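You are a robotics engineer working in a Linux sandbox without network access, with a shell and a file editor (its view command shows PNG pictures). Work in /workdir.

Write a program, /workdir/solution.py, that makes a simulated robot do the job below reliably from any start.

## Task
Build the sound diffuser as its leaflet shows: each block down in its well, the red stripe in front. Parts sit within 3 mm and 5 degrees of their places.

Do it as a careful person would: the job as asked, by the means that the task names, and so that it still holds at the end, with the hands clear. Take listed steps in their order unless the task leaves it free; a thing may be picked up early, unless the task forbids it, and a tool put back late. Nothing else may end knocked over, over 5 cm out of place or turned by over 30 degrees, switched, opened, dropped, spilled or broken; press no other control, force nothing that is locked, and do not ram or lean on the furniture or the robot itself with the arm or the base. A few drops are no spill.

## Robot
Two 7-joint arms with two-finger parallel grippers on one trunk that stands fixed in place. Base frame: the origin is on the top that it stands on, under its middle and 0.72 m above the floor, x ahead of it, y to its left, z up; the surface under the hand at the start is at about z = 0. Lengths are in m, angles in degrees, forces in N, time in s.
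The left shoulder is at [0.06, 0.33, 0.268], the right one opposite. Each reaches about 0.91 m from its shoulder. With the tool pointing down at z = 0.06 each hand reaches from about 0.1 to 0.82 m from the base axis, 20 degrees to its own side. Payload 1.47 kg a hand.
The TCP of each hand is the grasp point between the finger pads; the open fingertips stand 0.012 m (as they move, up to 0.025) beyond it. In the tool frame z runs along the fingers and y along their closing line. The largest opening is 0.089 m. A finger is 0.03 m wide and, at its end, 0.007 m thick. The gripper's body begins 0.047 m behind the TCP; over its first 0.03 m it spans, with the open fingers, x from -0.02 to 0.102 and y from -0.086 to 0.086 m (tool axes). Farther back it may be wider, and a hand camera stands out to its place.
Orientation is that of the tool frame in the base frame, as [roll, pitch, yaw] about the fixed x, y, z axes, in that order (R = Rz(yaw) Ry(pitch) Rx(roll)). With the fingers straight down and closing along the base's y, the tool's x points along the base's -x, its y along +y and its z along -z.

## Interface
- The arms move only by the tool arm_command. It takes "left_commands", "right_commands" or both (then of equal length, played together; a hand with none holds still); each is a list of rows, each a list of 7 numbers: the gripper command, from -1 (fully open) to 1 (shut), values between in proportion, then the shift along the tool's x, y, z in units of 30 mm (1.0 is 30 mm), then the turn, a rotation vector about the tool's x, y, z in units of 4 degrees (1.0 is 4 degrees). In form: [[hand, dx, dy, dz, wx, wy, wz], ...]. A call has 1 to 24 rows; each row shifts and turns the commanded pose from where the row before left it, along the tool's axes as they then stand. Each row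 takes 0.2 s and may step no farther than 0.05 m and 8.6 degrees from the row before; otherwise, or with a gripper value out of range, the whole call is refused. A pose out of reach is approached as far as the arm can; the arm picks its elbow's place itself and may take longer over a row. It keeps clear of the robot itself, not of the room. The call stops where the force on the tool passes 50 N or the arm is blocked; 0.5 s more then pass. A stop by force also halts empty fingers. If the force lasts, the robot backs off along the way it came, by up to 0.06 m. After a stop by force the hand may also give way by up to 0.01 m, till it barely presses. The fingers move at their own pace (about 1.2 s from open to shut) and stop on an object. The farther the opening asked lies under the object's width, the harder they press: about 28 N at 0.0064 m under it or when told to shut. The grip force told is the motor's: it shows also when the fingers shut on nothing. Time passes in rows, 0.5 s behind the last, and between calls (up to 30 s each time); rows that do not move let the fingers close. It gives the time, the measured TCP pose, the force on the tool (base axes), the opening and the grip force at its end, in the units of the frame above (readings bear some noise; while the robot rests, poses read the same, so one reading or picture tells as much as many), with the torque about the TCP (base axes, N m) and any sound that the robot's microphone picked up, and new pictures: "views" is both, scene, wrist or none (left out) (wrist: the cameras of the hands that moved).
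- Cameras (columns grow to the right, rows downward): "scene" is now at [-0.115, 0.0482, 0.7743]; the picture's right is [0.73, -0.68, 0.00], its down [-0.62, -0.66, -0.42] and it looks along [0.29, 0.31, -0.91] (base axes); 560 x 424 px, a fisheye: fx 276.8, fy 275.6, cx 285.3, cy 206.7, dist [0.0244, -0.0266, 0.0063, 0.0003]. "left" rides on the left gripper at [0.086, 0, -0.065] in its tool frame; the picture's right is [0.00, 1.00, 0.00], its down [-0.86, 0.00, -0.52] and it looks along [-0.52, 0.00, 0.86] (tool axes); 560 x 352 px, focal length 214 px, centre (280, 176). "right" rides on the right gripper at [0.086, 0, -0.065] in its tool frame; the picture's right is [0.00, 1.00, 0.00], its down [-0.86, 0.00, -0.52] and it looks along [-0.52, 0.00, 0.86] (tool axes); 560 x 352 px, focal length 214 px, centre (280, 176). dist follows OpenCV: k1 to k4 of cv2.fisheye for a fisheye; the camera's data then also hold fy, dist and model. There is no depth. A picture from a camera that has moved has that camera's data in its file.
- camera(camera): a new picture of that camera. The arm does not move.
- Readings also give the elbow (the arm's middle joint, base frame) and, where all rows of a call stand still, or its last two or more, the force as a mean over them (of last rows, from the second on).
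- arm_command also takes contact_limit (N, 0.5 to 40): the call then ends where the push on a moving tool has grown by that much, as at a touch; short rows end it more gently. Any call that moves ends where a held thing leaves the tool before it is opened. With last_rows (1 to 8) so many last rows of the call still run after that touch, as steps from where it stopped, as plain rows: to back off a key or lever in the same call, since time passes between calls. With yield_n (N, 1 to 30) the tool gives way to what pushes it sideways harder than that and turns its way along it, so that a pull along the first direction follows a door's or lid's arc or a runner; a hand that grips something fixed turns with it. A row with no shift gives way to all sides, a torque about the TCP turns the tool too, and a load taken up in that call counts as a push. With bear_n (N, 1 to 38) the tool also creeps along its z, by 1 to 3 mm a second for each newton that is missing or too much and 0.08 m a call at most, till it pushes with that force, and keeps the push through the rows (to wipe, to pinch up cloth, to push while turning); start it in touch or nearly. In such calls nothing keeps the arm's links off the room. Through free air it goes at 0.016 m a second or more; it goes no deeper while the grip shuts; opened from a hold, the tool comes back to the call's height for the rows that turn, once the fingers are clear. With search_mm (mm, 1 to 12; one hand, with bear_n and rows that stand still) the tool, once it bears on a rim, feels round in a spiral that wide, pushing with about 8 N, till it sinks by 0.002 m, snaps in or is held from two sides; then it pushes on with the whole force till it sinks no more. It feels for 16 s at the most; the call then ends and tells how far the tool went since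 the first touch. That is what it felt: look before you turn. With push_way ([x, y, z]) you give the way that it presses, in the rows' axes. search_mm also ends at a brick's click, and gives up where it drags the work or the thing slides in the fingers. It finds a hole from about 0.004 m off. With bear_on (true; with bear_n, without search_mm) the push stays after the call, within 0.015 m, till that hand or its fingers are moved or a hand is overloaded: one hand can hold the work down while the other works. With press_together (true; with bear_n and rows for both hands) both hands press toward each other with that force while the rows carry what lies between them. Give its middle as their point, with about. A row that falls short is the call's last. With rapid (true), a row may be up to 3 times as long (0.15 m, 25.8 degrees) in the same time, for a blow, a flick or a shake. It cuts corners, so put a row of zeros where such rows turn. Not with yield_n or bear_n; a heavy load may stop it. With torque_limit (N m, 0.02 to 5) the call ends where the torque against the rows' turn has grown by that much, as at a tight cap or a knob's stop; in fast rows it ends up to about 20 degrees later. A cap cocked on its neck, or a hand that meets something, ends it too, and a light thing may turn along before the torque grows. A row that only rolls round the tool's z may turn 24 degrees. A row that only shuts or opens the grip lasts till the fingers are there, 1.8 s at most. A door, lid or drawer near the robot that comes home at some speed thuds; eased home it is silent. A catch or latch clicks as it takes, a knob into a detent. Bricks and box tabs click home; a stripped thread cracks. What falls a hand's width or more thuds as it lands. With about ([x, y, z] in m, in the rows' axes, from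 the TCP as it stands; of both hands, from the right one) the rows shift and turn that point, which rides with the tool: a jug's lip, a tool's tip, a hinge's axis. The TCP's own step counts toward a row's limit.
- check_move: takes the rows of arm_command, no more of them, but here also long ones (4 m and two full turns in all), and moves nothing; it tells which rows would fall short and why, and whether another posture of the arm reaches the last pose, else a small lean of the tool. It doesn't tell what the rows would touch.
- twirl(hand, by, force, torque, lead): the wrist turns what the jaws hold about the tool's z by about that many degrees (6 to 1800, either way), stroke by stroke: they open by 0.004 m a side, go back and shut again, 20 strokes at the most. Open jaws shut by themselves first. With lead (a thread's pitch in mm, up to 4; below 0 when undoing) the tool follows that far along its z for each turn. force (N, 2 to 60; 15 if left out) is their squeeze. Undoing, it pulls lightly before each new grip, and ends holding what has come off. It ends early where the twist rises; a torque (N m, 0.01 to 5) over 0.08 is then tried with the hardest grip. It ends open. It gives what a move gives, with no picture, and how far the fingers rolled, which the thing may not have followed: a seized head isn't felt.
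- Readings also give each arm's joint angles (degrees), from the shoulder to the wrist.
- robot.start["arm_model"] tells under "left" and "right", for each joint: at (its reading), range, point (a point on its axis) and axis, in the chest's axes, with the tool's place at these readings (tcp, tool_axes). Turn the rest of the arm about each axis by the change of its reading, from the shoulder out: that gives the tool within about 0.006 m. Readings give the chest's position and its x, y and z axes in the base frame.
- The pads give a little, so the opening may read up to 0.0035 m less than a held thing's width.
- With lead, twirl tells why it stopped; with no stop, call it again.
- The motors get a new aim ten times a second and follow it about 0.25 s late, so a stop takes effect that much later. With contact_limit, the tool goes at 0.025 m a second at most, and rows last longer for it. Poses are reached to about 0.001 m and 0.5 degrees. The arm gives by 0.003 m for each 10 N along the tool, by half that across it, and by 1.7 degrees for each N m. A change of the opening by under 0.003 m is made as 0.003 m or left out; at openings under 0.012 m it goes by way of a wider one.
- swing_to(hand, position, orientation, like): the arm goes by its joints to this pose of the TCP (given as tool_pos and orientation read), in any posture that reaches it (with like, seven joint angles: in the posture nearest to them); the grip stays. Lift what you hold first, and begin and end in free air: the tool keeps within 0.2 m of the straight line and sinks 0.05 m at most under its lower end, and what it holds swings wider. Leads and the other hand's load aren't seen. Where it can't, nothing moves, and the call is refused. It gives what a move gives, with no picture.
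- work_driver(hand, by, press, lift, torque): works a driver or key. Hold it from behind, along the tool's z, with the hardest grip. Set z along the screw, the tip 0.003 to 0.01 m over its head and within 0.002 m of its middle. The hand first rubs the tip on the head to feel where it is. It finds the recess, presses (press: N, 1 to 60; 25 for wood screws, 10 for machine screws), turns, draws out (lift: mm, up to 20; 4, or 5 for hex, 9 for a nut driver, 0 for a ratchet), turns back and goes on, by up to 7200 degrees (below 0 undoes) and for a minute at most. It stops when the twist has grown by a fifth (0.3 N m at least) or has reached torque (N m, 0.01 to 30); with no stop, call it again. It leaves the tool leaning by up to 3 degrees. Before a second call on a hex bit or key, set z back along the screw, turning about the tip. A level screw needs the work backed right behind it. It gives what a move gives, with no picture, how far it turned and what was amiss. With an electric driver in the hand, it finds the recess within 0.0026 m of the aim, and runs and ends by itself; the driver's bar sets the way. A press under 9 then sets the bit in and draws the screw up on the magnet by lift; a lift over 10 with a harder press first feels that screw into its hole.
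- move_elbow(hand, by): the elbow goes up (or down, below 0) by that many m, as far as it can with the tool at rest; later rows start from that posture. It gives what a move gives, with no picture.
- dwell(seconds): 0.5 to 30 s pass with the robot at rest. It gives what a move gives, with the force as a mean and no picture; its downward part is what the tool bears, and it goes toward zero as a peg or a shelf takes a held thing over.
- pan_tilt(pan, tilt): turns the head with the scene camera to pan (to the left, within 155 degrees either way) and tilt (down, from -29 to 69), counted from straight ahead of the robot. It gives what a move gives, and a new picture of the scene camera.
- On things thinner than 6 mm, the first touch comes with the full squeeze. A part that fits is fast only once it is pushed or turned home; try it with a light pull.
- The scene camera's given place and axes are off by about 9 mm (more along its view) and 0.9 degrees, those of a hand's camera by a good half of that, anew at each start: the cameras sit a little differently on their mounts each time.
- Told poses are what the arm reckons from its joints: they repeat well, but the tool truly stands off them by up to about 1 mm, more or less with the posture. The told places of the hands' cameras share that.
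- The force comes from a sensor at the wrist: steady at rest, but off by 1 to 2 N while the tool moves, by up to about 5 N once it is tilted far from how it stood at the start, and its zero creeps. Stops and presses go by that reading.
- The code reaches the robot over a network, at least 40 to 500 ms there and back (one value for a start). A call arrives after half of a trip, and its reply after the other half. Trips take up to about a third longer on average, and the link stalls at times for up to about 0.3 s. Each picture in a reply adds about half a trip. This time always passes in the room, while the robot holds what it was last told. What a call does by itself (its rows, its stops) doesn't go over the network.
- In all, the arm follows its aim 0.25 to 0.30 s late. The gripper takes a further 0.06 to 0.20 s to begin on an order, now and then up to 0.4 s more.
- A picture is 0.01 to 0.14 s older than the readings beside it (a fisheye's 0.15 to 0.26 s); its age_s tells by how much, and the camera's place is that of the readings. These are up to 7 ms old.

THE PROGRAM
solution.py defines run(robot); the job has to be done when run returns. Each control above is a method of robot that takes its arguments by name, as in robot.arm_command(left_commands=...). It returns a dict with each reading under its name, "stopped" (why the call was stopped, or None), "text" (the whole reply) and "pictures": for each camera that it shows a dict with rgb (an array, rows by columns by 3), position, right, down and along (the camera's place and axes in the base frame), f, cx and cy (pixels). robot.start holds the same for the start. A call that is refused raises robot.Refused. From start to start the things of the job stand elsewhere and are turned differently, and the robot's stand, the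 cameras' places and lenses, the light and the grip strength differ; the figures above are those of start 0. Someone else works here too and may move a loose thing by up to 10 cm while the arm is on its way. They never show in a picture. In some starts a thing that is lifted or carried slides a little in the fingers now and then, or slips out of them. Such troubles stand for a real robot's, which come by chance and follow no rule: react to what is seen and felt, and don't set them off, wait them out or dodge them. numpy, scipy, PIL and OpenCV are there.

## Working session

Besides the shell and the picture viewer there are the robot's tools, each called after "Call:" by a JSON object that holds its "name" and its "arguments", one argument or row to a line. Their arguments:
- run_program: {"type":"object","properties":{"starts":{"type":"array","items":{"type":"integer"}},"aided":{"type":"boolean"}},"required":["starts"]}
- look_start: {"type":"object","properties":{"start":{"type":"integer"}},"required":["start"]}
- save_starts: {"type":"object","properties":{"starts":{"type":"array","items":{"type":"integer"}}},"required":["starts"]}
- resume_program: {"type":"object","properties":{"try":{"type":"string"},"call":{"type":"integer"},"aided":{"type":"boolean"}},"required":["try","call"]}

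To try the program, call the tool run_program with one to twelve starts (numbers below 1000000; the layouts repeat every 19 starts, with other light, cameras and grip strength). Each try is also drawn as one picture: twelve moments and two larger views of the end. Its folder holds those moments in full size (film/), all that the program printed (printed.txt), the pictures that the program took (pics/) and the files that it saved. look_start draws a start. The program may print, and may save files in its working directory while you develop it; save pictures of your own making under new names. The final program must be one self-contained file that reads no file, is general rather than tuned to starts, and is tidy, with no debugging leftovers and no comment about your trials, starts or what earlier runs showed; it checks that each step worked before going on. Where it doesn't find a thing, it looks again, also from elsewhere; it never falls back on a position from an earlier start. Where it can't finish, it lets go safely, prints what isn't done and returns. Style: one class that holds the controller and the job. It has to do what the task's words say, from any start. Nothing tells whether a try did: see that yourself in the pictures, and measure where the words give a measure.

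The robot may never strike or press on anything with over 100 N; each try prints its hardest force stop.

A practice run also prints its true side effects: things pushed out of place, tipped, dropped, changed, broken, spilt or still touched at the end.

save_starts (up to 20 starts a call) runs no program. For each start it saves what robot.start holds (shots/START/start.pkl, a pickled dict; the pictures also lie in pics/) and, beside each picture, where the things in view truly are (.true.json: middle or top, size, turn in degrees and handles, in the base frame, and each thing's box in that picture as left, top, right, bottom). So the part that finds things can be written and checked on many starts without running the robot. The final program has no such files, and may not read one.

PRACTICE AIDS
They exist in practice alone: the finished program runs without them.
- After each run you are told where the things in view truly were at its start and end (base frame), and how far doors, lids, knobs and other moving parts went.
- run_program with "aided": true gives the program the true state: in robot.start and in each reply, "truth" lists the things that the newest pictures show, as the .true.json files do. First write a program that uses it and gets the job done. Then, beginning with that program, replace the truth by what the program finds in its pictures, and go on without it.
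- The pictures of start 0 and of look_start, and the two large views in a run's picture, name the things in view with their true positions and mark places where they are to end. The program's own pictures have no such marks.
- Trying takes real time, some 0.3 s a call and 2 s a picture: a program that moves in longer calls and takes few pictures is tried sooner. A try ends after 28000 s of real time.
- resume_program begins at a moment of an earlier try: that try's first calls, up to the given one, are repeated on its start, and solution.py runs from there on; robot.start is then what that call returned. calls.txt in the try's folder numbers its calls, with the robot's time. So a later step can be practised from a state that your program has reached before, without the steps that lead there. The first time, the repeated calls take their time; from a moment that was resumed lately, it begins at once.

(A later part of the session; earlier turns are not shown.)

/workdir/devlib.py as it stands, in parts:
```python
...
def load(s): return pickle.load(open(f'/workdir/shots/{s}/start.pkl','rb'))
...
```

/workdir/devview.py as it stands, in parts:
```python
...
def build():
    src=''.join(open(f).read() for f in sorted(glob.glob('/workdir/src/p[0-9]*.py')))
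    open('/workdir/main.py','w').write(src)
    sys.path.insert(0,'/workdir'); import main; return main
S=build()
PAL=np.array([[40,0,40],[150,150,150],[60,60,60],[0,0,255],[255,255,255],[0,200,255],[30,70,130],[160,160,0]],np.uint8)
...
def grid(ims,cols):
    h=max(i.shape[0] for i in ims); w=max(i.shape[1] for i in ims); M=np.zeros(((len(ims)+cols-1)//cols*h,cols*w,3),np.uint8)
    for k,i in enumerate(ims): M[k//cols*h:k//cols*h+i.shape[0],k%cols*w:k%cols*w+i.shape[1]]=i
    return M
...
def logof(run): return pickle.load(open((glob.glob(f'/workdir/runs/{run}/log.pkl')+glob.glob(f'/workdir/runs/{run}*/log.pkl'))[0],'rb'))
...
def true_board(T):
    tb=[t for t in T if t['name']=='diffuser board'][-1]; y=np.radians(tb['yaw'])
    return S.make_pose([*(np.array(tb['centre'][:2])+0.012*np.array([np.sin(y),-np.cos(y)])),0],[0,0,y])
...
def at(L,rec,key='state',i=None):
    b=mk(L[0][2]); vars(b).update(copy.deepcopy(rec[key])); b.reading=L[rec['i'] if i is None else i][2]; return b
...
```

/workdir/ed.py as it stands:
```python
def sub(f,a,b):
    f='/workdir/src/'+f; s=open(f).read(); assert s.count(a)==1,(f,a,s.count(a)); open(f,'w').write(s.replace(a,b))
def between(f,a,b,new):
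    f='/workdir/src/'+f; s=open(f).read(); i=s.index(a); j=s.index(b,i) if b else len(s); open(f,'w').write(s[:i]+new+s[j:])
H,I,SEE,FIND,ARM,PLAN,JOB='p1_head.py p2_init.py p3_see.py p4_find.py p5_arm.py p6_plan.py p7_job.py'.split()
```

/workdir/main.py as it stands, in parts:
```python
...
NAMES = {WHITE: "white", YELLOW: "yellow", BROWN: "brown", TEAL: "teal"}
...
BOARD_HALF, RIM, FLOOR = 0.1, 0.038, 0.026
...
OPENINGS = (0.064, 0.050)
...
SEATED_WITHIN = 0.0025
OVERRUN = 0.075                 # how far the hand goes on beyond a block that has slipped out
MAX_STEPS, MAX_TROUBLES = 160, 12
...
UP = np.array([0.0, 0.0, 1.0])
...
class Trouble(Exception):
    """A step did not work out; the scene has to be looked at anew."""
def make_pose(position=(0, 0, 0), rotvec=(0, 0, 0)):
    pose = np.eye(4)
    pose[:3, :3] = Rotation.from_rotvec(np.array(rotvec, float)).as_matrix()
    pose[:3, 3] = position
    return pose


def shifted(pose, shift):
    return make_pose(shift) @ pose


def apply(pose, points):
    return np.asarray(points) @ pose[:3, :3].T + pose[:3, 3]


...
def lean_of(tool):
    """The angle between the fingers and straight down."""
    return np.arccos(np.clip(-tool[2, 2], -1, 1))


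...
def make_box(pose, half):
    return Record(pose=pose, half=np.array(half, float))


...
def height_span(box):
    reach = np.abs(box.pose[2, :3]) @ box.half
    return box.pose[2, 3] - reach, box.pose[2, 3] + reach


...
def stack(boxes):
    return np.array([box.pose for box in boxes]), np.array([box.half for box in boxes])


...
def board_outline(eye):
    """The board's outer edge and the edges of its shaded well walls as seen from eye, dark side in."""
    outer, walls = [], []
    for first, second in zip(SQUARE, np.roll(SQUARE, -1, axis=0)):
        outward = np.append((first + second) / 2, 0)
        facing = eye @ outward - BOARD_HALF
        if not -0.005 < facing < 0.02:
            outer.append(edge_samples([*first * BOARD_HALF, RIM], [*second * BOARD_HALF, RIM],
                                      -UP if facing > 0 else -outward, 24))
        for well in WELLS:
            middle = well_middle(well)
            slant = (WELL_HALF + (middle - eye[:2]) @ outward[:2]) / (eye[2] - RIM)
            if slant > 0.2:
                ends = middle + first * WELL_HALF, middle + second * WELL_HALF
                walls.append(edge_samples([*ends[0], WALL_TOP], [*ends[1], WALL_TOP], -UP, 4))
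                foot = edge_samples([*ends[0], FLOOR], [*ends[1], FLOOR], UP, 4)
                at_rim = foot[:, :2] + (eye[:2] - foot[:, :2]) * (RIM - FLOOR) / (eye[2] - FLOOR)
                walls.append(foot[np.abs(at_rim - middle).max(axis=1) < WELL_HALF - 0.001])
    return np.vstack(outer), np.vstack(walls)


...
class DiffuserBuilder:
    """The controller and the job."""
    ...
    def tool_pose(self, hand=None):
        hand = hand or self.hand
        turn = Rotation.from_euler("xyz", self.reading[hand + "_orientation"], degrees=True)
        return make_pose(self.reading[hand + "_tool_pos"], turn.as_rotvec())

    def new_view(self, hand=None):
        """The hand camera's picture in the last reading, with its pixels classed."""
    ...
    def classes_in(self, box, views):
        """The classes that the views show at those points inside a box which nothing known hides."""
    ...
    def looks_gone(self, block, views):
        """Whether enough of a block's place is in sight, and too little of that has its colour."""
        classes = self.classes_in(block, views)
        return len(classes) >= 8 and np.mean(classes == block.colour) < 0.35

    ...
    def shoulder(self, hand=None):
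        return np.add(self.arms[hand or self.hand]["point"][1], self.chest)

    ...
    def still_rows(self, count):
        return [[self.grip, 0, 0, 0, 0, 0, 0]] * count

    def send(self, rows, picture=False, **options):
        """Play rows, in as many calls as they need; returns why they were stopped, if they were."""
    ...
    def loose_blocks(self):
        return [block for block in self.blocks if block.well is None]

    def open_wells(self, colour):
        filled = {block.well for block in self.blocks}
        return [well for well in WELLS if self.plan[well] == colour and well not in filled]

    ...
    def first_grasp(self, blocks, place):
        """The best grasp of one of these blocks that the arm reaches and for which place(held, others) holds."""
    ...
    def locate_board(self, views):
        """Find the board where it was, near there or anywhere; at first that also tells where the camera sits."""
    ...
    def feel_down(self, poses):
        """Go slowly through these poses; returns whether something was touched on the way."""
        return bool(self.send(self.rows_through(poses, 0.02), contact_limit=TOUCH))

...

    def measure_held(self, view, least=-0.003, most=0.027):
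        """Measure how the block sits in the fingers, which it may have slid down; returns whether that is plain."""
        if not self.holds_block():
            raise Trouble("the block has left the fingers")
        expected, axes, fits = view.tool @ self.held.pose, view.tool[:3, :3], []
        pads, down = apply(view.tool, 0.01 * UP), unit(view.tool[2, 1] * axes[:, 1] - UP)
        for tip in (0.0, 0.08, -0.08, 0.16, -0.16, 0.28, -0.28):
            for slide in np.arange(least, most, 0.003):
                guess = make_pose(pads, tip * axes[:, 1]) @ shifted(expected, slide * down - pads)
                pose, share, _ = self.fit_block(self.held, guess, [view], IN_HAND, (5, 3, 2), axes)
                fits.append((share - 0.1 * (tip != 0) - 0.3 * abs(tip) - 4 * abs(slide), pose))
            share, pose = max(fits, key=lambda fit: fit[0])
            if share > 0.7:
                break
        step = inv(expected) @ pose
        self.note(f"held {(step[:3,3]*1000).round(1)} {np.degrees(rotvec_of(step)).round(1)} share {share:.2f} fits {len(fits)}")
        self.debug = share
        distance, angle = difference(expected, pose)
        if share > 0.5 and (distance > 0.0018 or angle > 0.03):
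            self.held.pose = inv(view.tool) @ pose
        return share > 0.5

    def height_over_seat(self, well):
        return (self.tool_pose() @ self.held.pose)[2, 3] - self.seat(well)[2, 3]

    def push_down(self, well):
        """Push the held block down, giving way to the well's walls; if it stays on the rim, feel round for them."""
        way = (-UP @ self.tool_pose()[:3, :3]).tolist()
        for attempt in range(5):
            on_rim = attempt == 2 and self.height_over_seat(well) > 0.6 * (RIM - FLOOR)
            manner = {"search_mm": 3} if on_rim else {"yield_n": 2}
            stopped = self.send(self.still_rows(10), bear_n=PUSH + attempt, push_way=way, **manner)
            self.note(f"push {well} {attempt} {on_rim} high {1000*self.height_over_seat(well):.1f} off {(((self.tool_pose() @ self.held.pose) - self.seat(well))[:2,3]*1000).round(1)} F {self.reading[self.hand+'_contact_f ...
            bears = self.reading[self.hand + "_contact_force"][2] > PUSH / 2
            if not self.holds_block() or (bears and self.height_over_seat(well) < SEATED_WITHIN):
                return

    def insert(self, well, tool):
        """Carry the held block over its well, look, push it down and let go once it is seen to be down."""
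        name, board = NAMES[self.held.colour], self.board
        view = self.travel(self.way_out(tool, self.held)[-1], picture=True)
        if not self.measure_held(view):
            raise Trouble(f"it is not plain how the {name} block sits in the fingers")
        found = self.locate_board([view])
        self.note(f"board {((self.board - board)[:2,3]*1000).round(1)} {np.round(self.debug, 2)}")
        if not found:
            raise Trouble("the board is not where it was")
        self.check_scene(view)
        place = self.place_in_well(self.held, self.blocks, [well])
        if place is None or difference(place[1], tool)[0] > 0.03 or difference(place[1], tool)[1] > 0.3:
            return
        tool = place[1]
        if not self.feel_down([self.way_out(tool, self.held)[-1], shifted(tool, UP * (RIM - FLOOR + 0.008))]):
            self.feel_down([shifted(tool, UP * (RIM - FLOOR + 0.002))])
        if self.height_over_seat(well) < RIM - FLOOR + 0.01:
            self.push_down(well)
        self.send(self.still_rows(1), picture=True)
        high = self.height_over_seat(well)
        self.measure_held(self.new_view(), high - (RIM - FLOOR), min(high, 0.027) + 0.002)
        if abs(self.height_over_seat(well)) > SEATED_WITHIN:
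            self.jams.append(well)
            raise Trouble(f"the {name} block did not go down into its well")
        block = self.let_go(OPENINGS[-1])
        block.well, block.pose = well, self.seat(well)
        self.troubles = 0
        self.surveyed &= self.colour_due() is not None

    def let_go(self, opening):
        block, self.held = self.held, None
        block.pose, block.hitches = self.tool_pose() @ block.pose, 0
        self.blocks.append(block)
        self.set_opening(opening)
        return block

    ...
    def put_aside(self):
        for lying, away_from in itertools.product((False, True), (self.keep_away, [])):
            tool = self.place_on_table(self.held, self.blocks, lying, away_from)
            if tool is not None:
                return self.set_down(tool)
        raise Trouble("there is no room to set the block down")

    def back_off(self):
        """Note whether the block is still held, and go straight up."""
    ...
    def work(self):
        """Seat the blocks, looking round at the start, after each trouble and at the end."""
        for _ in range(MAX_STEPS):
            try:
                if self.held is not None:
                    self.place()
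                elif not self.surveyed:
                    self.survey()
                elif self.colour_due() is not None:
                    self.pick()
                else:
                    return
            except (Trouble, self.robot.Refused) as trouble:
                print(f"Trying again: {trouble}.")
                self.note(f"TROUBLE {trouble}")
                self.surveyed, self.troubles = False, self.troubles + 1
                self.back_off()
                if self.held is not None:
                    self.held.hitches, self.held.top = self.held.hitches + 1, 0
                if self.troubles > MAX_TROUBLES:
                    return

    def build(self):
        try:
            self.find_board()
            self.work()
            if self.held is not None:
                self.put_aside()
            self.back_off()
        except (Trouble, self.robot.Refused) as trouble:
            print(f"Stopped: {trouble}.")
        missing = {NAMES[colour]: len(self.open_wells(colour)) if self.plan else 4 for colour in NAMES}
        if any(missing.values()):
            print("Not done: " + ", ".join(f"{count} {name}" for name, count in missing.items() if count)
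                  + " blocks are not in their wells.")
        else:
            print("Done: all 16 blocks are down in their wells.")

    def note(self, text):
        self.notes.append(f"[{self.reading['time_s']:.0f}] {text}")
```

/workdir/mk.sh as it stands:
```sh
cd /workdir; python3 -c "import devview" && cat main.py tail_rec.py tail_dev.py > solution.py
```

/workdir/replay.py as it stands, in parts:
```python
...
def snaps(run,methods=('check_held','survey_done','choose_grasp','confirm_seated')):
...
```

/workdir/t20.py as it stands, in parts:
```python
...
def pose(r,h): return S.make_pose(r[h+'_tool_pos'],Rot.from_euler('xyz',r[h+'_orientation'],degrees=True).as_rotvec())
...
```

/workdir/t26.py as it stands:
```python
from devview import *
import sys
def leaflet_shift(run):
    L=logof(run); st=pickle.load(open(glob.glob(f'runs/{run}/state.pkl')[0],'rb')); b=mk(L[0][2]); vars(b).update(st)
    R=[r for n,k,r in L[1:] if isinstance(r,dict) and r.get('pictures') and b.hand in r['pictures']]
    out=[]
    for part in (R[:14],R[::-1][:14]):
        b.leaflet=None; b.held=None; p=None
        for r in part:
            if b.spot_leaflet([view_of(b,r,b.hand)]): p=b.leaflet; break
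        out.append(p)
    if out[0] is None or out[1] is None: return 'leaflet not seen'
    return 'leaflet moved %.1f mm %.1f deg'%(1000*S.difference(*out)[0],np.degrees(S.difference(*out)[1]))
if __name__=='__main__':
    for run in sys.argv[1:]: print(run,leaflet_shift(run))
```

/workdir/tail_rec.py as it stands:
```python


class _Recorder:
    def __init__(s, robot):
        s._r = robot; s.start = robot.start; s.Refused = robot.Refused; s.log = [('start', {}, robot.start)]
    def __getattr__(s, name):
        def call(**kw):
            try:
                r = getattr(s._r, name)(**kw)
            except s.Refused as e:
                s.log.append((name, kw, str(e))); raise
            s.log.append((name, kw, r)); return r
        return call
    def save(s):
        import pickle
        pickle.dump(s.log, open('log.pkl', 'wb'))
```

View /workdir/tmp.png

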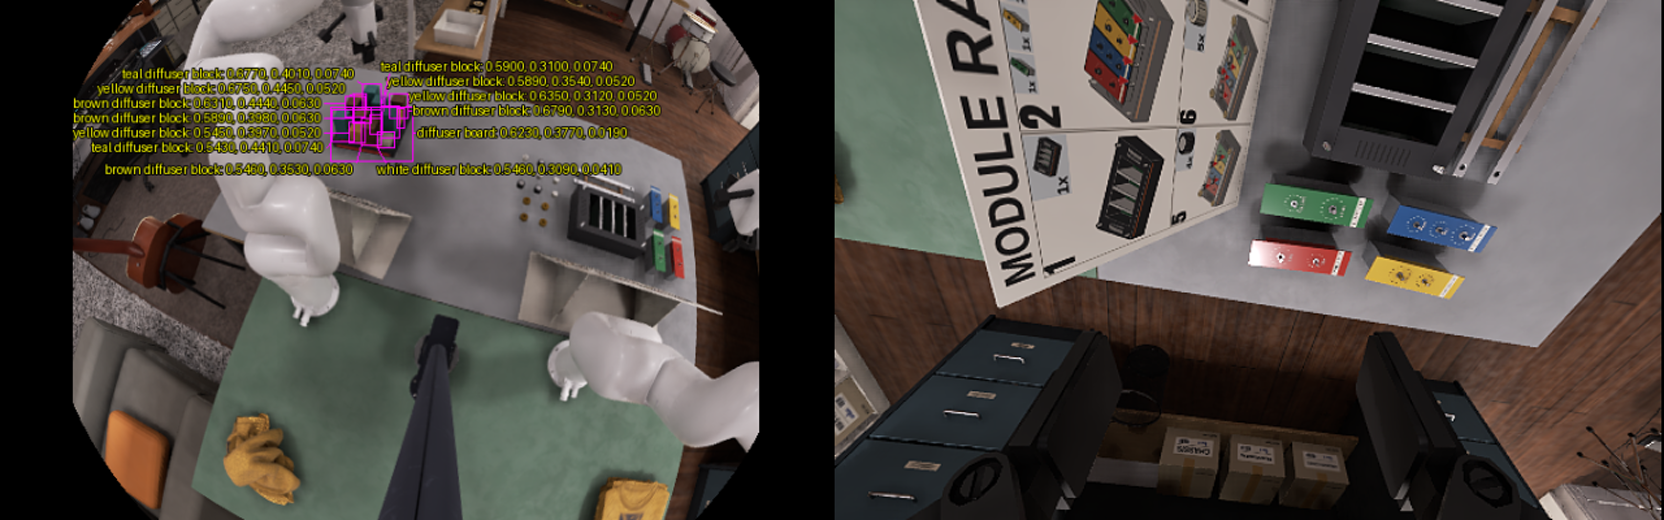

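```bash
cd /workdir && python3 - <<'E'
from devview import *
ims=[]
for s in range(19):
    T={}
    for f in glob.glob(f'shots/{s}/pics/*.true.json'):
        j=json.load(open(f)); j=j if isinstance(j,list) else j.get('things',j.get('truth'))
        for t in j: T[(t['name'],tuple(np.round(t['centre'],2)))]=t
    T=list(T.values()); k=330; im=np.full((250,330,3),130,np.uint8)
    sgn=1
    bs=[t for t in T if t['name']=='diffuser board']
    if not bs: ims.append(im); continue
    cy=0.38 if bs[0]['centre'][1]>0 else -0.42
    f=lambda P:np.stack([(cy-P[...,1]+.5)*k,(0.85-P[...,0])*k],-1).astype(np.int32)
    for t in T:
        P=S.make_pose(t['centre'],[0,0,np.radians(t['yaw'])]); h=np.array(t['size'])/2
        C=S.apply(P,np.column_stack([S.SQUARE*h[:2],np.zeros(4)]))
        col={'whi':4,'yel':5,'bro':6,'tea':7,'dif':2}.get(t['name'][:3],0)
        cv2.fillConvexPoly(im,f(C),PAL[col].tolist())
        if col==2: cv2.line(im,tuple(f(C)[0]),tuple(f(C)[1]),(0,0,255),2); print(s,t['centre'],t['yaw'])
    cv2.putText(im,str(s),(5,20),0,.7,(0,255,0),2); ims.append(im)
cv2.imwrite('tmp.png',grid(ims,5))
E
```

```text
0 [0.484, 0.367, 0.019] 87.0
1 [0.467, 0.388, 0.019] 94.0
2 [0.52, 0.382, 0.019] 88.0
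3 [0.477, 0.369, 0.019] 86.0
4 [0.458, 0.38, 0.019] 90.0
5 [0.505, 0.386, 0.019] 83.0
6 [0.383, -0.44, 0.019] -94.0
7 [0.342, -0.362, 0.019] -89.0
8 [0.483, 0.362, 0.019] 91.0
9 [0.623, 0.377, 0.019] -88.0
10 [0.506, 0.365, 0.019] -92.0
11 [0.475, 0.362, 0.019] 90.0
12 [0.337, -0.421, 0.019] -87.0
13 [0.476, 0.375, 0.019] 93.0
14 [0.458, 0.38, 0.019] 90.0
15 [0.489, 0.389, 0.019] 94.0
16 [0.369, -0.432, 0.019] -91.0
17 [0.47, 0.389, 0.019] 89.0
18 [0.498, 0.393, 0.019] -90.0
```

View /workdir/tmp.png

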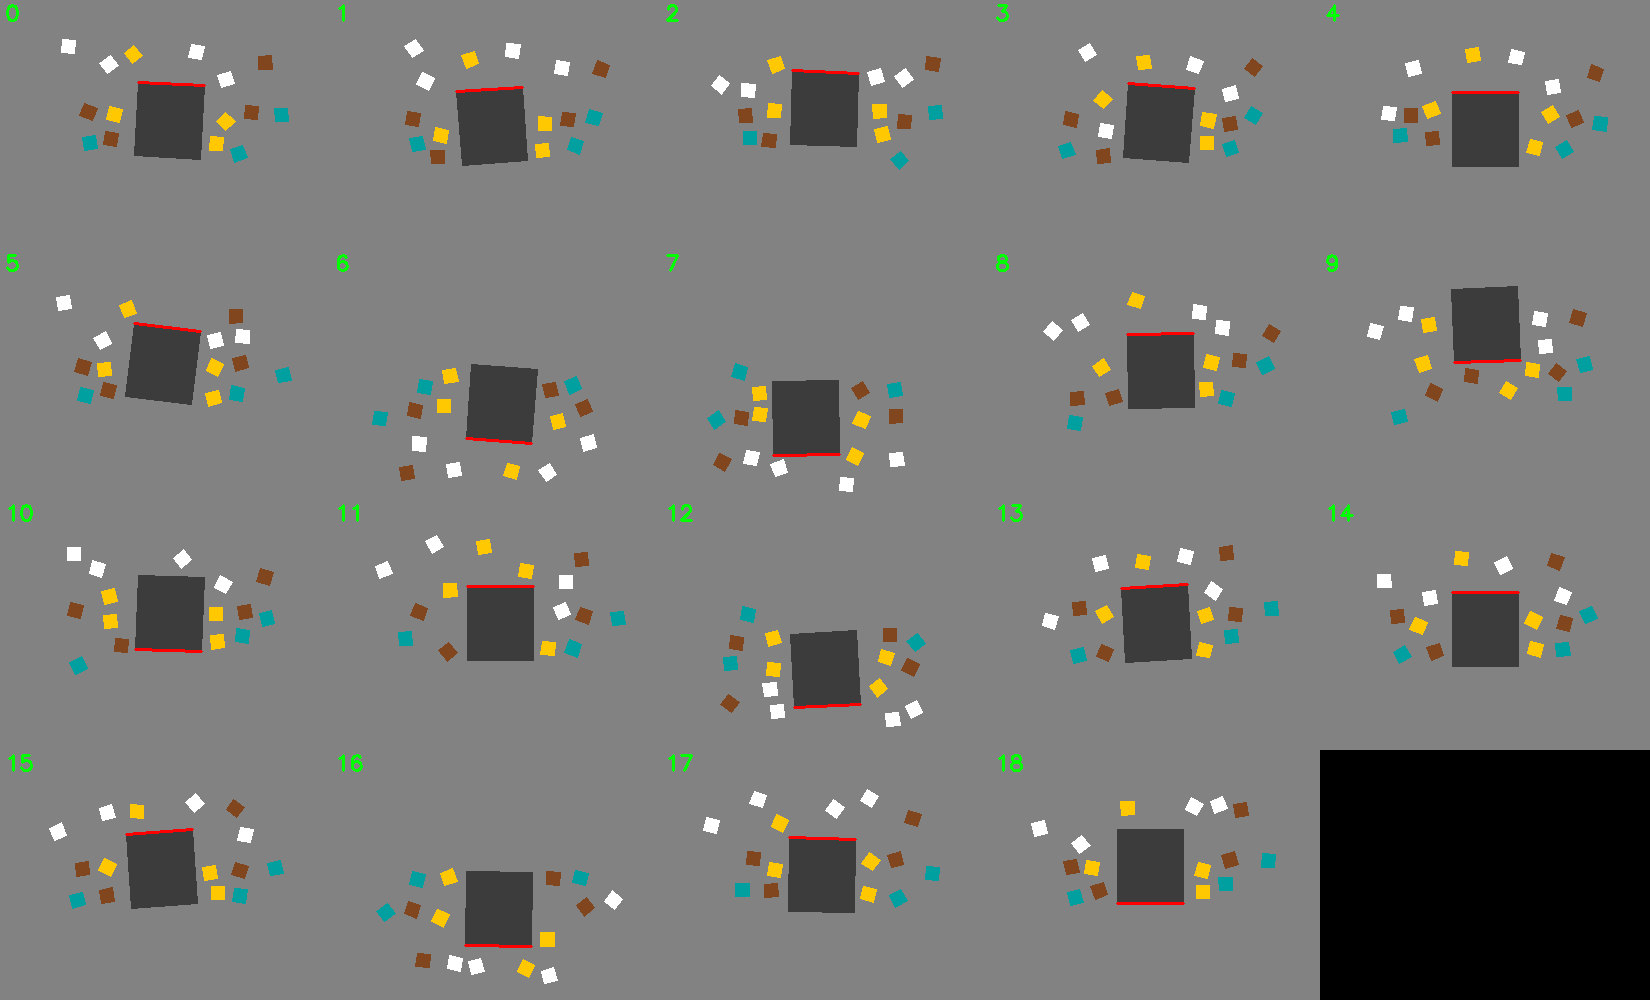

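```bash
cd /workdir && python3 - <<'E'
from ed import *
sub(H,"    outer, walls = [], []\n","    outer, walls = [], [np.zeros((0, 9))]\n")
sub(FIND,'''        """Whether enough of a block's place is in sight, and too little of that has its colour."""
        classes = self.classes_in(block, views)
        return len(classes) >= 8 and np.mean(classes == block.colour) < 0.35''','''        """Whether enough of a block's place is in sight and too little of that has its colour; wells are shady."""
        classes = self.classes_in(block, views)
        return len(classes) >= 8 and np.mean(classes == block.colour) < (0.35 if block.well is None else 0.1)''')
sub(JOB,'''        high = self.height_over_seat(well)
        self.measure_held(self.new_view(), high - (RIM - FLOOR), min(high, 0.027) + 0.002)
''','''        slide = min(self.height_over_seat(well), MAX_SLIDE)         # if it is down after all
        self.measure_held(self.new_view(), slide - (RIM - FLOOR), slide + 0.002)
''')
sub(JOB,"most=0.027):","most=MAX_SLIDE):")
sub(H,"OVERRUN = ","MAX_SLIDE = 0.027               # how far a block can slide in the fingers and still be held\nOVERRUN = ")
sub(JOB,'''        raise Trouble("there is no room to set the block down")
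''','''        return self.lower_here()

    def lower_here(self):
        """Lower the held block where it is till it touches something, and let go."""
        here = self.tool_pose()
        self.feel_down([shifted(here, -UP * height_span(make_box(here @ self.held.pose, self.held.half))[0])])
        self.let_go(OPENINGS[0])
        self.surveyed = False
''')
sub(JOB,'''            if self.held is not None:
                self.put_aside()
            self.back_off()
''','''            for get_rid in (self.put_aside, self.lower_here):
                if self.held is not None:
                    with contextlib.suppress(Trouble):
                        get_rid()
                    self.back_off()
''')
sub(JOB,'''        missing = {NAMES[colour]: len(self.open_wells(colour)) if self.plan else 4 for colour in NAMES}
        if any(missing.values()):
            print("Not done: " + ", ".join(f"{count} {name}" for name, count in missing.items() if count)
                  + " blocks are not in their wells.")
''','''        missing = {NAMES[colour]: len(self.open_wells(colour)) if self.plan else 4 for colour in NAMES}
        if any(missing.values()):
            print("Not done: " + ", ".join(f"{count} {name}" for name, count in missing.items() if count)
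                  + " blocks are not in their wells.")
        elif not self.surveyed:
            print("Not done: all 16 blocks were put in, but the last check of them failed.")
''')
# debug lines
import re,glob
for f in sorted(glob.glob('src/p*.py')):
    out=[]
    for l in open(f).read().split('\n'):
        if re.match(r'\s*(self\.note\(|self\.debug|self\.notes|before = self\.reading\[|step = inv\(expected\))',l) and '# DEV' not in l: l+='  # DEV'
        out.append(l)
    open(f,'w').write('\n'.join(out))
between(JOB,"\n    def note(self, text):",None,"")
sub(JOB,'''        name, board = NAMES[self.held.colour], self.board
''','''        name = NAMES[self.held.colour]
        board = self.board  # DEV
''')
sub(JOB,'''        found = self.locate_board([view])
        self.note(f"board {((self.board - board)[:2,3]*1000).round(1)} {np.round(self.debug, 2)}")  # DEV
        if not found:
            raise Trouble("the board is not where it was")
''','''        if not self.locate_board([view]):
            self.note(f"board {np.round(self.debug, 2)}")  # DEV
            raise Trouble("the board is not where it was")
        self.note(f"board {((self.board - board)[:2,3]*1000).round(1)} {np.round(self.debug, 2)}")  # DEV
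''')
sub(JOB,"            stopped = self.send(self.still_rows(10), bear_n","            self.send(self.still_rows(10), bear_n")
sub(JOB,"(stopped or '')[30:70]","(self.reading['stopped'] or '')[30:70]")
open('src/p8_dev.py','w').write('''
    def note(self, text):
        self.notes.append(f"[{self.reading['time_s']:.0f}] {text}")
''')
E
cat > mkfinal.sh <<'E'
cd /workdir; (cat src/p[1-7]*.py | grep -v '# DEV$'; printf '\n\ndef run(robot):\n    DiffuserBuilder(robot).build()\n') > final.py; python3 -m py_compile final.py; awk 'length>120{print FILENAME":"FNR": "length}' final.py; python3 -m pyflakes final.py 2>&1 | head
E
bash mkfinal.sh; wc -l final.py; grep -n "note\|debug" final.py
cat > t31.py <<'E'
# how far out can a white block still be taken?
from devview import *
run=sys.argv[1]; L=logof(run); SN=[s for s in snaps(run) if s['name']=='choose_grasp']
for az in (-20,0,15,30,40):
    o=[]
    for r in (.70,.73,.76,.79,.82,.85):
        res=''
        for yaw in (0,22,45,67):
            b=at(L,SN[3]); b.misses=[]; b.feet={}
            for k in b.blocks: k.top=1
            k=[k for k in b.loose_blocks() if k.colour==S.WHITE][0]
            a=np.radians(az); k.pose=S.make_pose([*(b.shoulder()[:2]+r*np.array([np.cos(a),np.sin(a)])),.015],[0,0,a+np.radians(yaw)])
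            b.blocks=[x for x in b.blocks if x is k or np.linalg.norm(x.pose[:2,3]-k.pose[:2,3])>0.08]
            g=b.first_grasp([k],b.place_in_well) or b.first_grasp([k],b.place_on_table)
            res+=' %2d'%np.degrees(S.lean_of(k.pose@g.hold)+.001) if g else ' --'
        o.append(res)
    print(az,' |'.join(o),flush=True)
E
python3 t31.py 017_start3
```

```text
final.py:600: 121
final.py:633: 122
final.py:698: 121
final.py:838: 127
final.py:1179: 121
python3.13: No module named pyflakes
1465 final.py
639:        """Find the leaflet by its plan and read that, or note that it has moved; returns whether it was found."""
-20   7  7  7  7 |  7  7 14  7 | 14 14 22 14 | 22 22 40 30 | 40 40 -- 40 | -- -- -- --
0   7  7  7  7 |  7 14 14 14 | 22 22 22 22 | 30 30 -- 30 | -- -- -- -- | -- -- -- --
15   7  7  7  7 | 14 14 22 14 | 22 22 40 30 | -- -- -- -- | -- -- -- -- | -- -- -- --
30  14 14 14 14 | 22 22 30 22 | 40 -- -- -- | -- -- -- -- | -- -- -- -- | -- -- -- --
40  14 14 22 22 | 30 30 50 40 | -- -- -- -- | -- -- -- -- | -- -- -- -- | -- -- -- --
```

```bash
cd /workdir; ls; bash mk.sh; bash mkfinal.sh; wc -l solution.py final.py; cat summ.py
```

```text
__pycache__
base_dev.py
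calls.py
colstat.py
devlib.py
devview.py
ed.py
ends.py
exp1.py
final.py
fit0.py
fit1.py
kin_dev.py
main.py
mk.sh
mkexp.py
mkfinal.sh
o1.txt
o2.txt
pics
replay.py
runs
shots
solution.py
src
start0
summ.py
t1.py
t10.py
t11.py
t12.py
t13.py
t14.py
t15.py
t16.py
t17.py
t18.py
t19.py
t2.py
t20.py
t21.py
t22.py
t23.py
t24.py
t25.py
t26.py
t27.py
t28.py
t29.py
t3.py
t30.py
t31.py
t4.py
t5.py
t6.py
t7.py
t8.py
t9.py
tail_collect.py
tail_dev.py
tail_rec.py
tmp
tmp.png
tools_mont.py
zoom.py
final.py:600: 121
final.py:633: 122
final.py:698: 121
final.py:838: 127
final.py:1179: 121
python3.13: No module named pyflakes
  1516 solution.py
  1465 final.py
  2981 total
from devview import *
import sys,re
from t26 import leaflet_shift
for run in sys.argv[1:]:
  for d in sorted(glob.glob(f'runs/{run}*')):
    name=d.split('/')[1]
    if not glob.glob(d+'/log.pkl'): continue
    L=pickle.load(open(d+'/log.pkl','rb')); st=pickle.load(open(d+'/state.pkl','rb')); b=mk(L[0][2]); vars(b).update(st)
    N=open(d+'/notes.txt').read().split('\n')
    R=[r for n,k,r in L[1:] if isinstance(r,dict) and b.hand+'_joint angles' in r]
    J=np.array([r[b.hand+'_joint angles'] for r in R]); g=b.arm_gaps(np.radians(J))
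    sw=[n for n in N if 'swing' in n]
    print(name,'t',R[-1]['time_s'],'swings',len(sw),'max twist',np.abs(J[2:,2]).max(),'min gap %.4f at t=%.0f'%(g.min(),R[g.argmin()]['time_s']),J[g.argmin()].round(0),leaflet_shift(name+'/'[:0]),'setdowns',sum('set down' in n for n in N),'retries',sum(bool(re.search(r'push \(., .\) [2-9]',n)) for n in N))
    for n in [n for n in N if re.search('TROUBLE|SCENE|NO SWING|reach|spot|survey [a-z]',n)]+[n for n in N if 'LEAFLET' in n][1:]: print('    ',n[:170])
```

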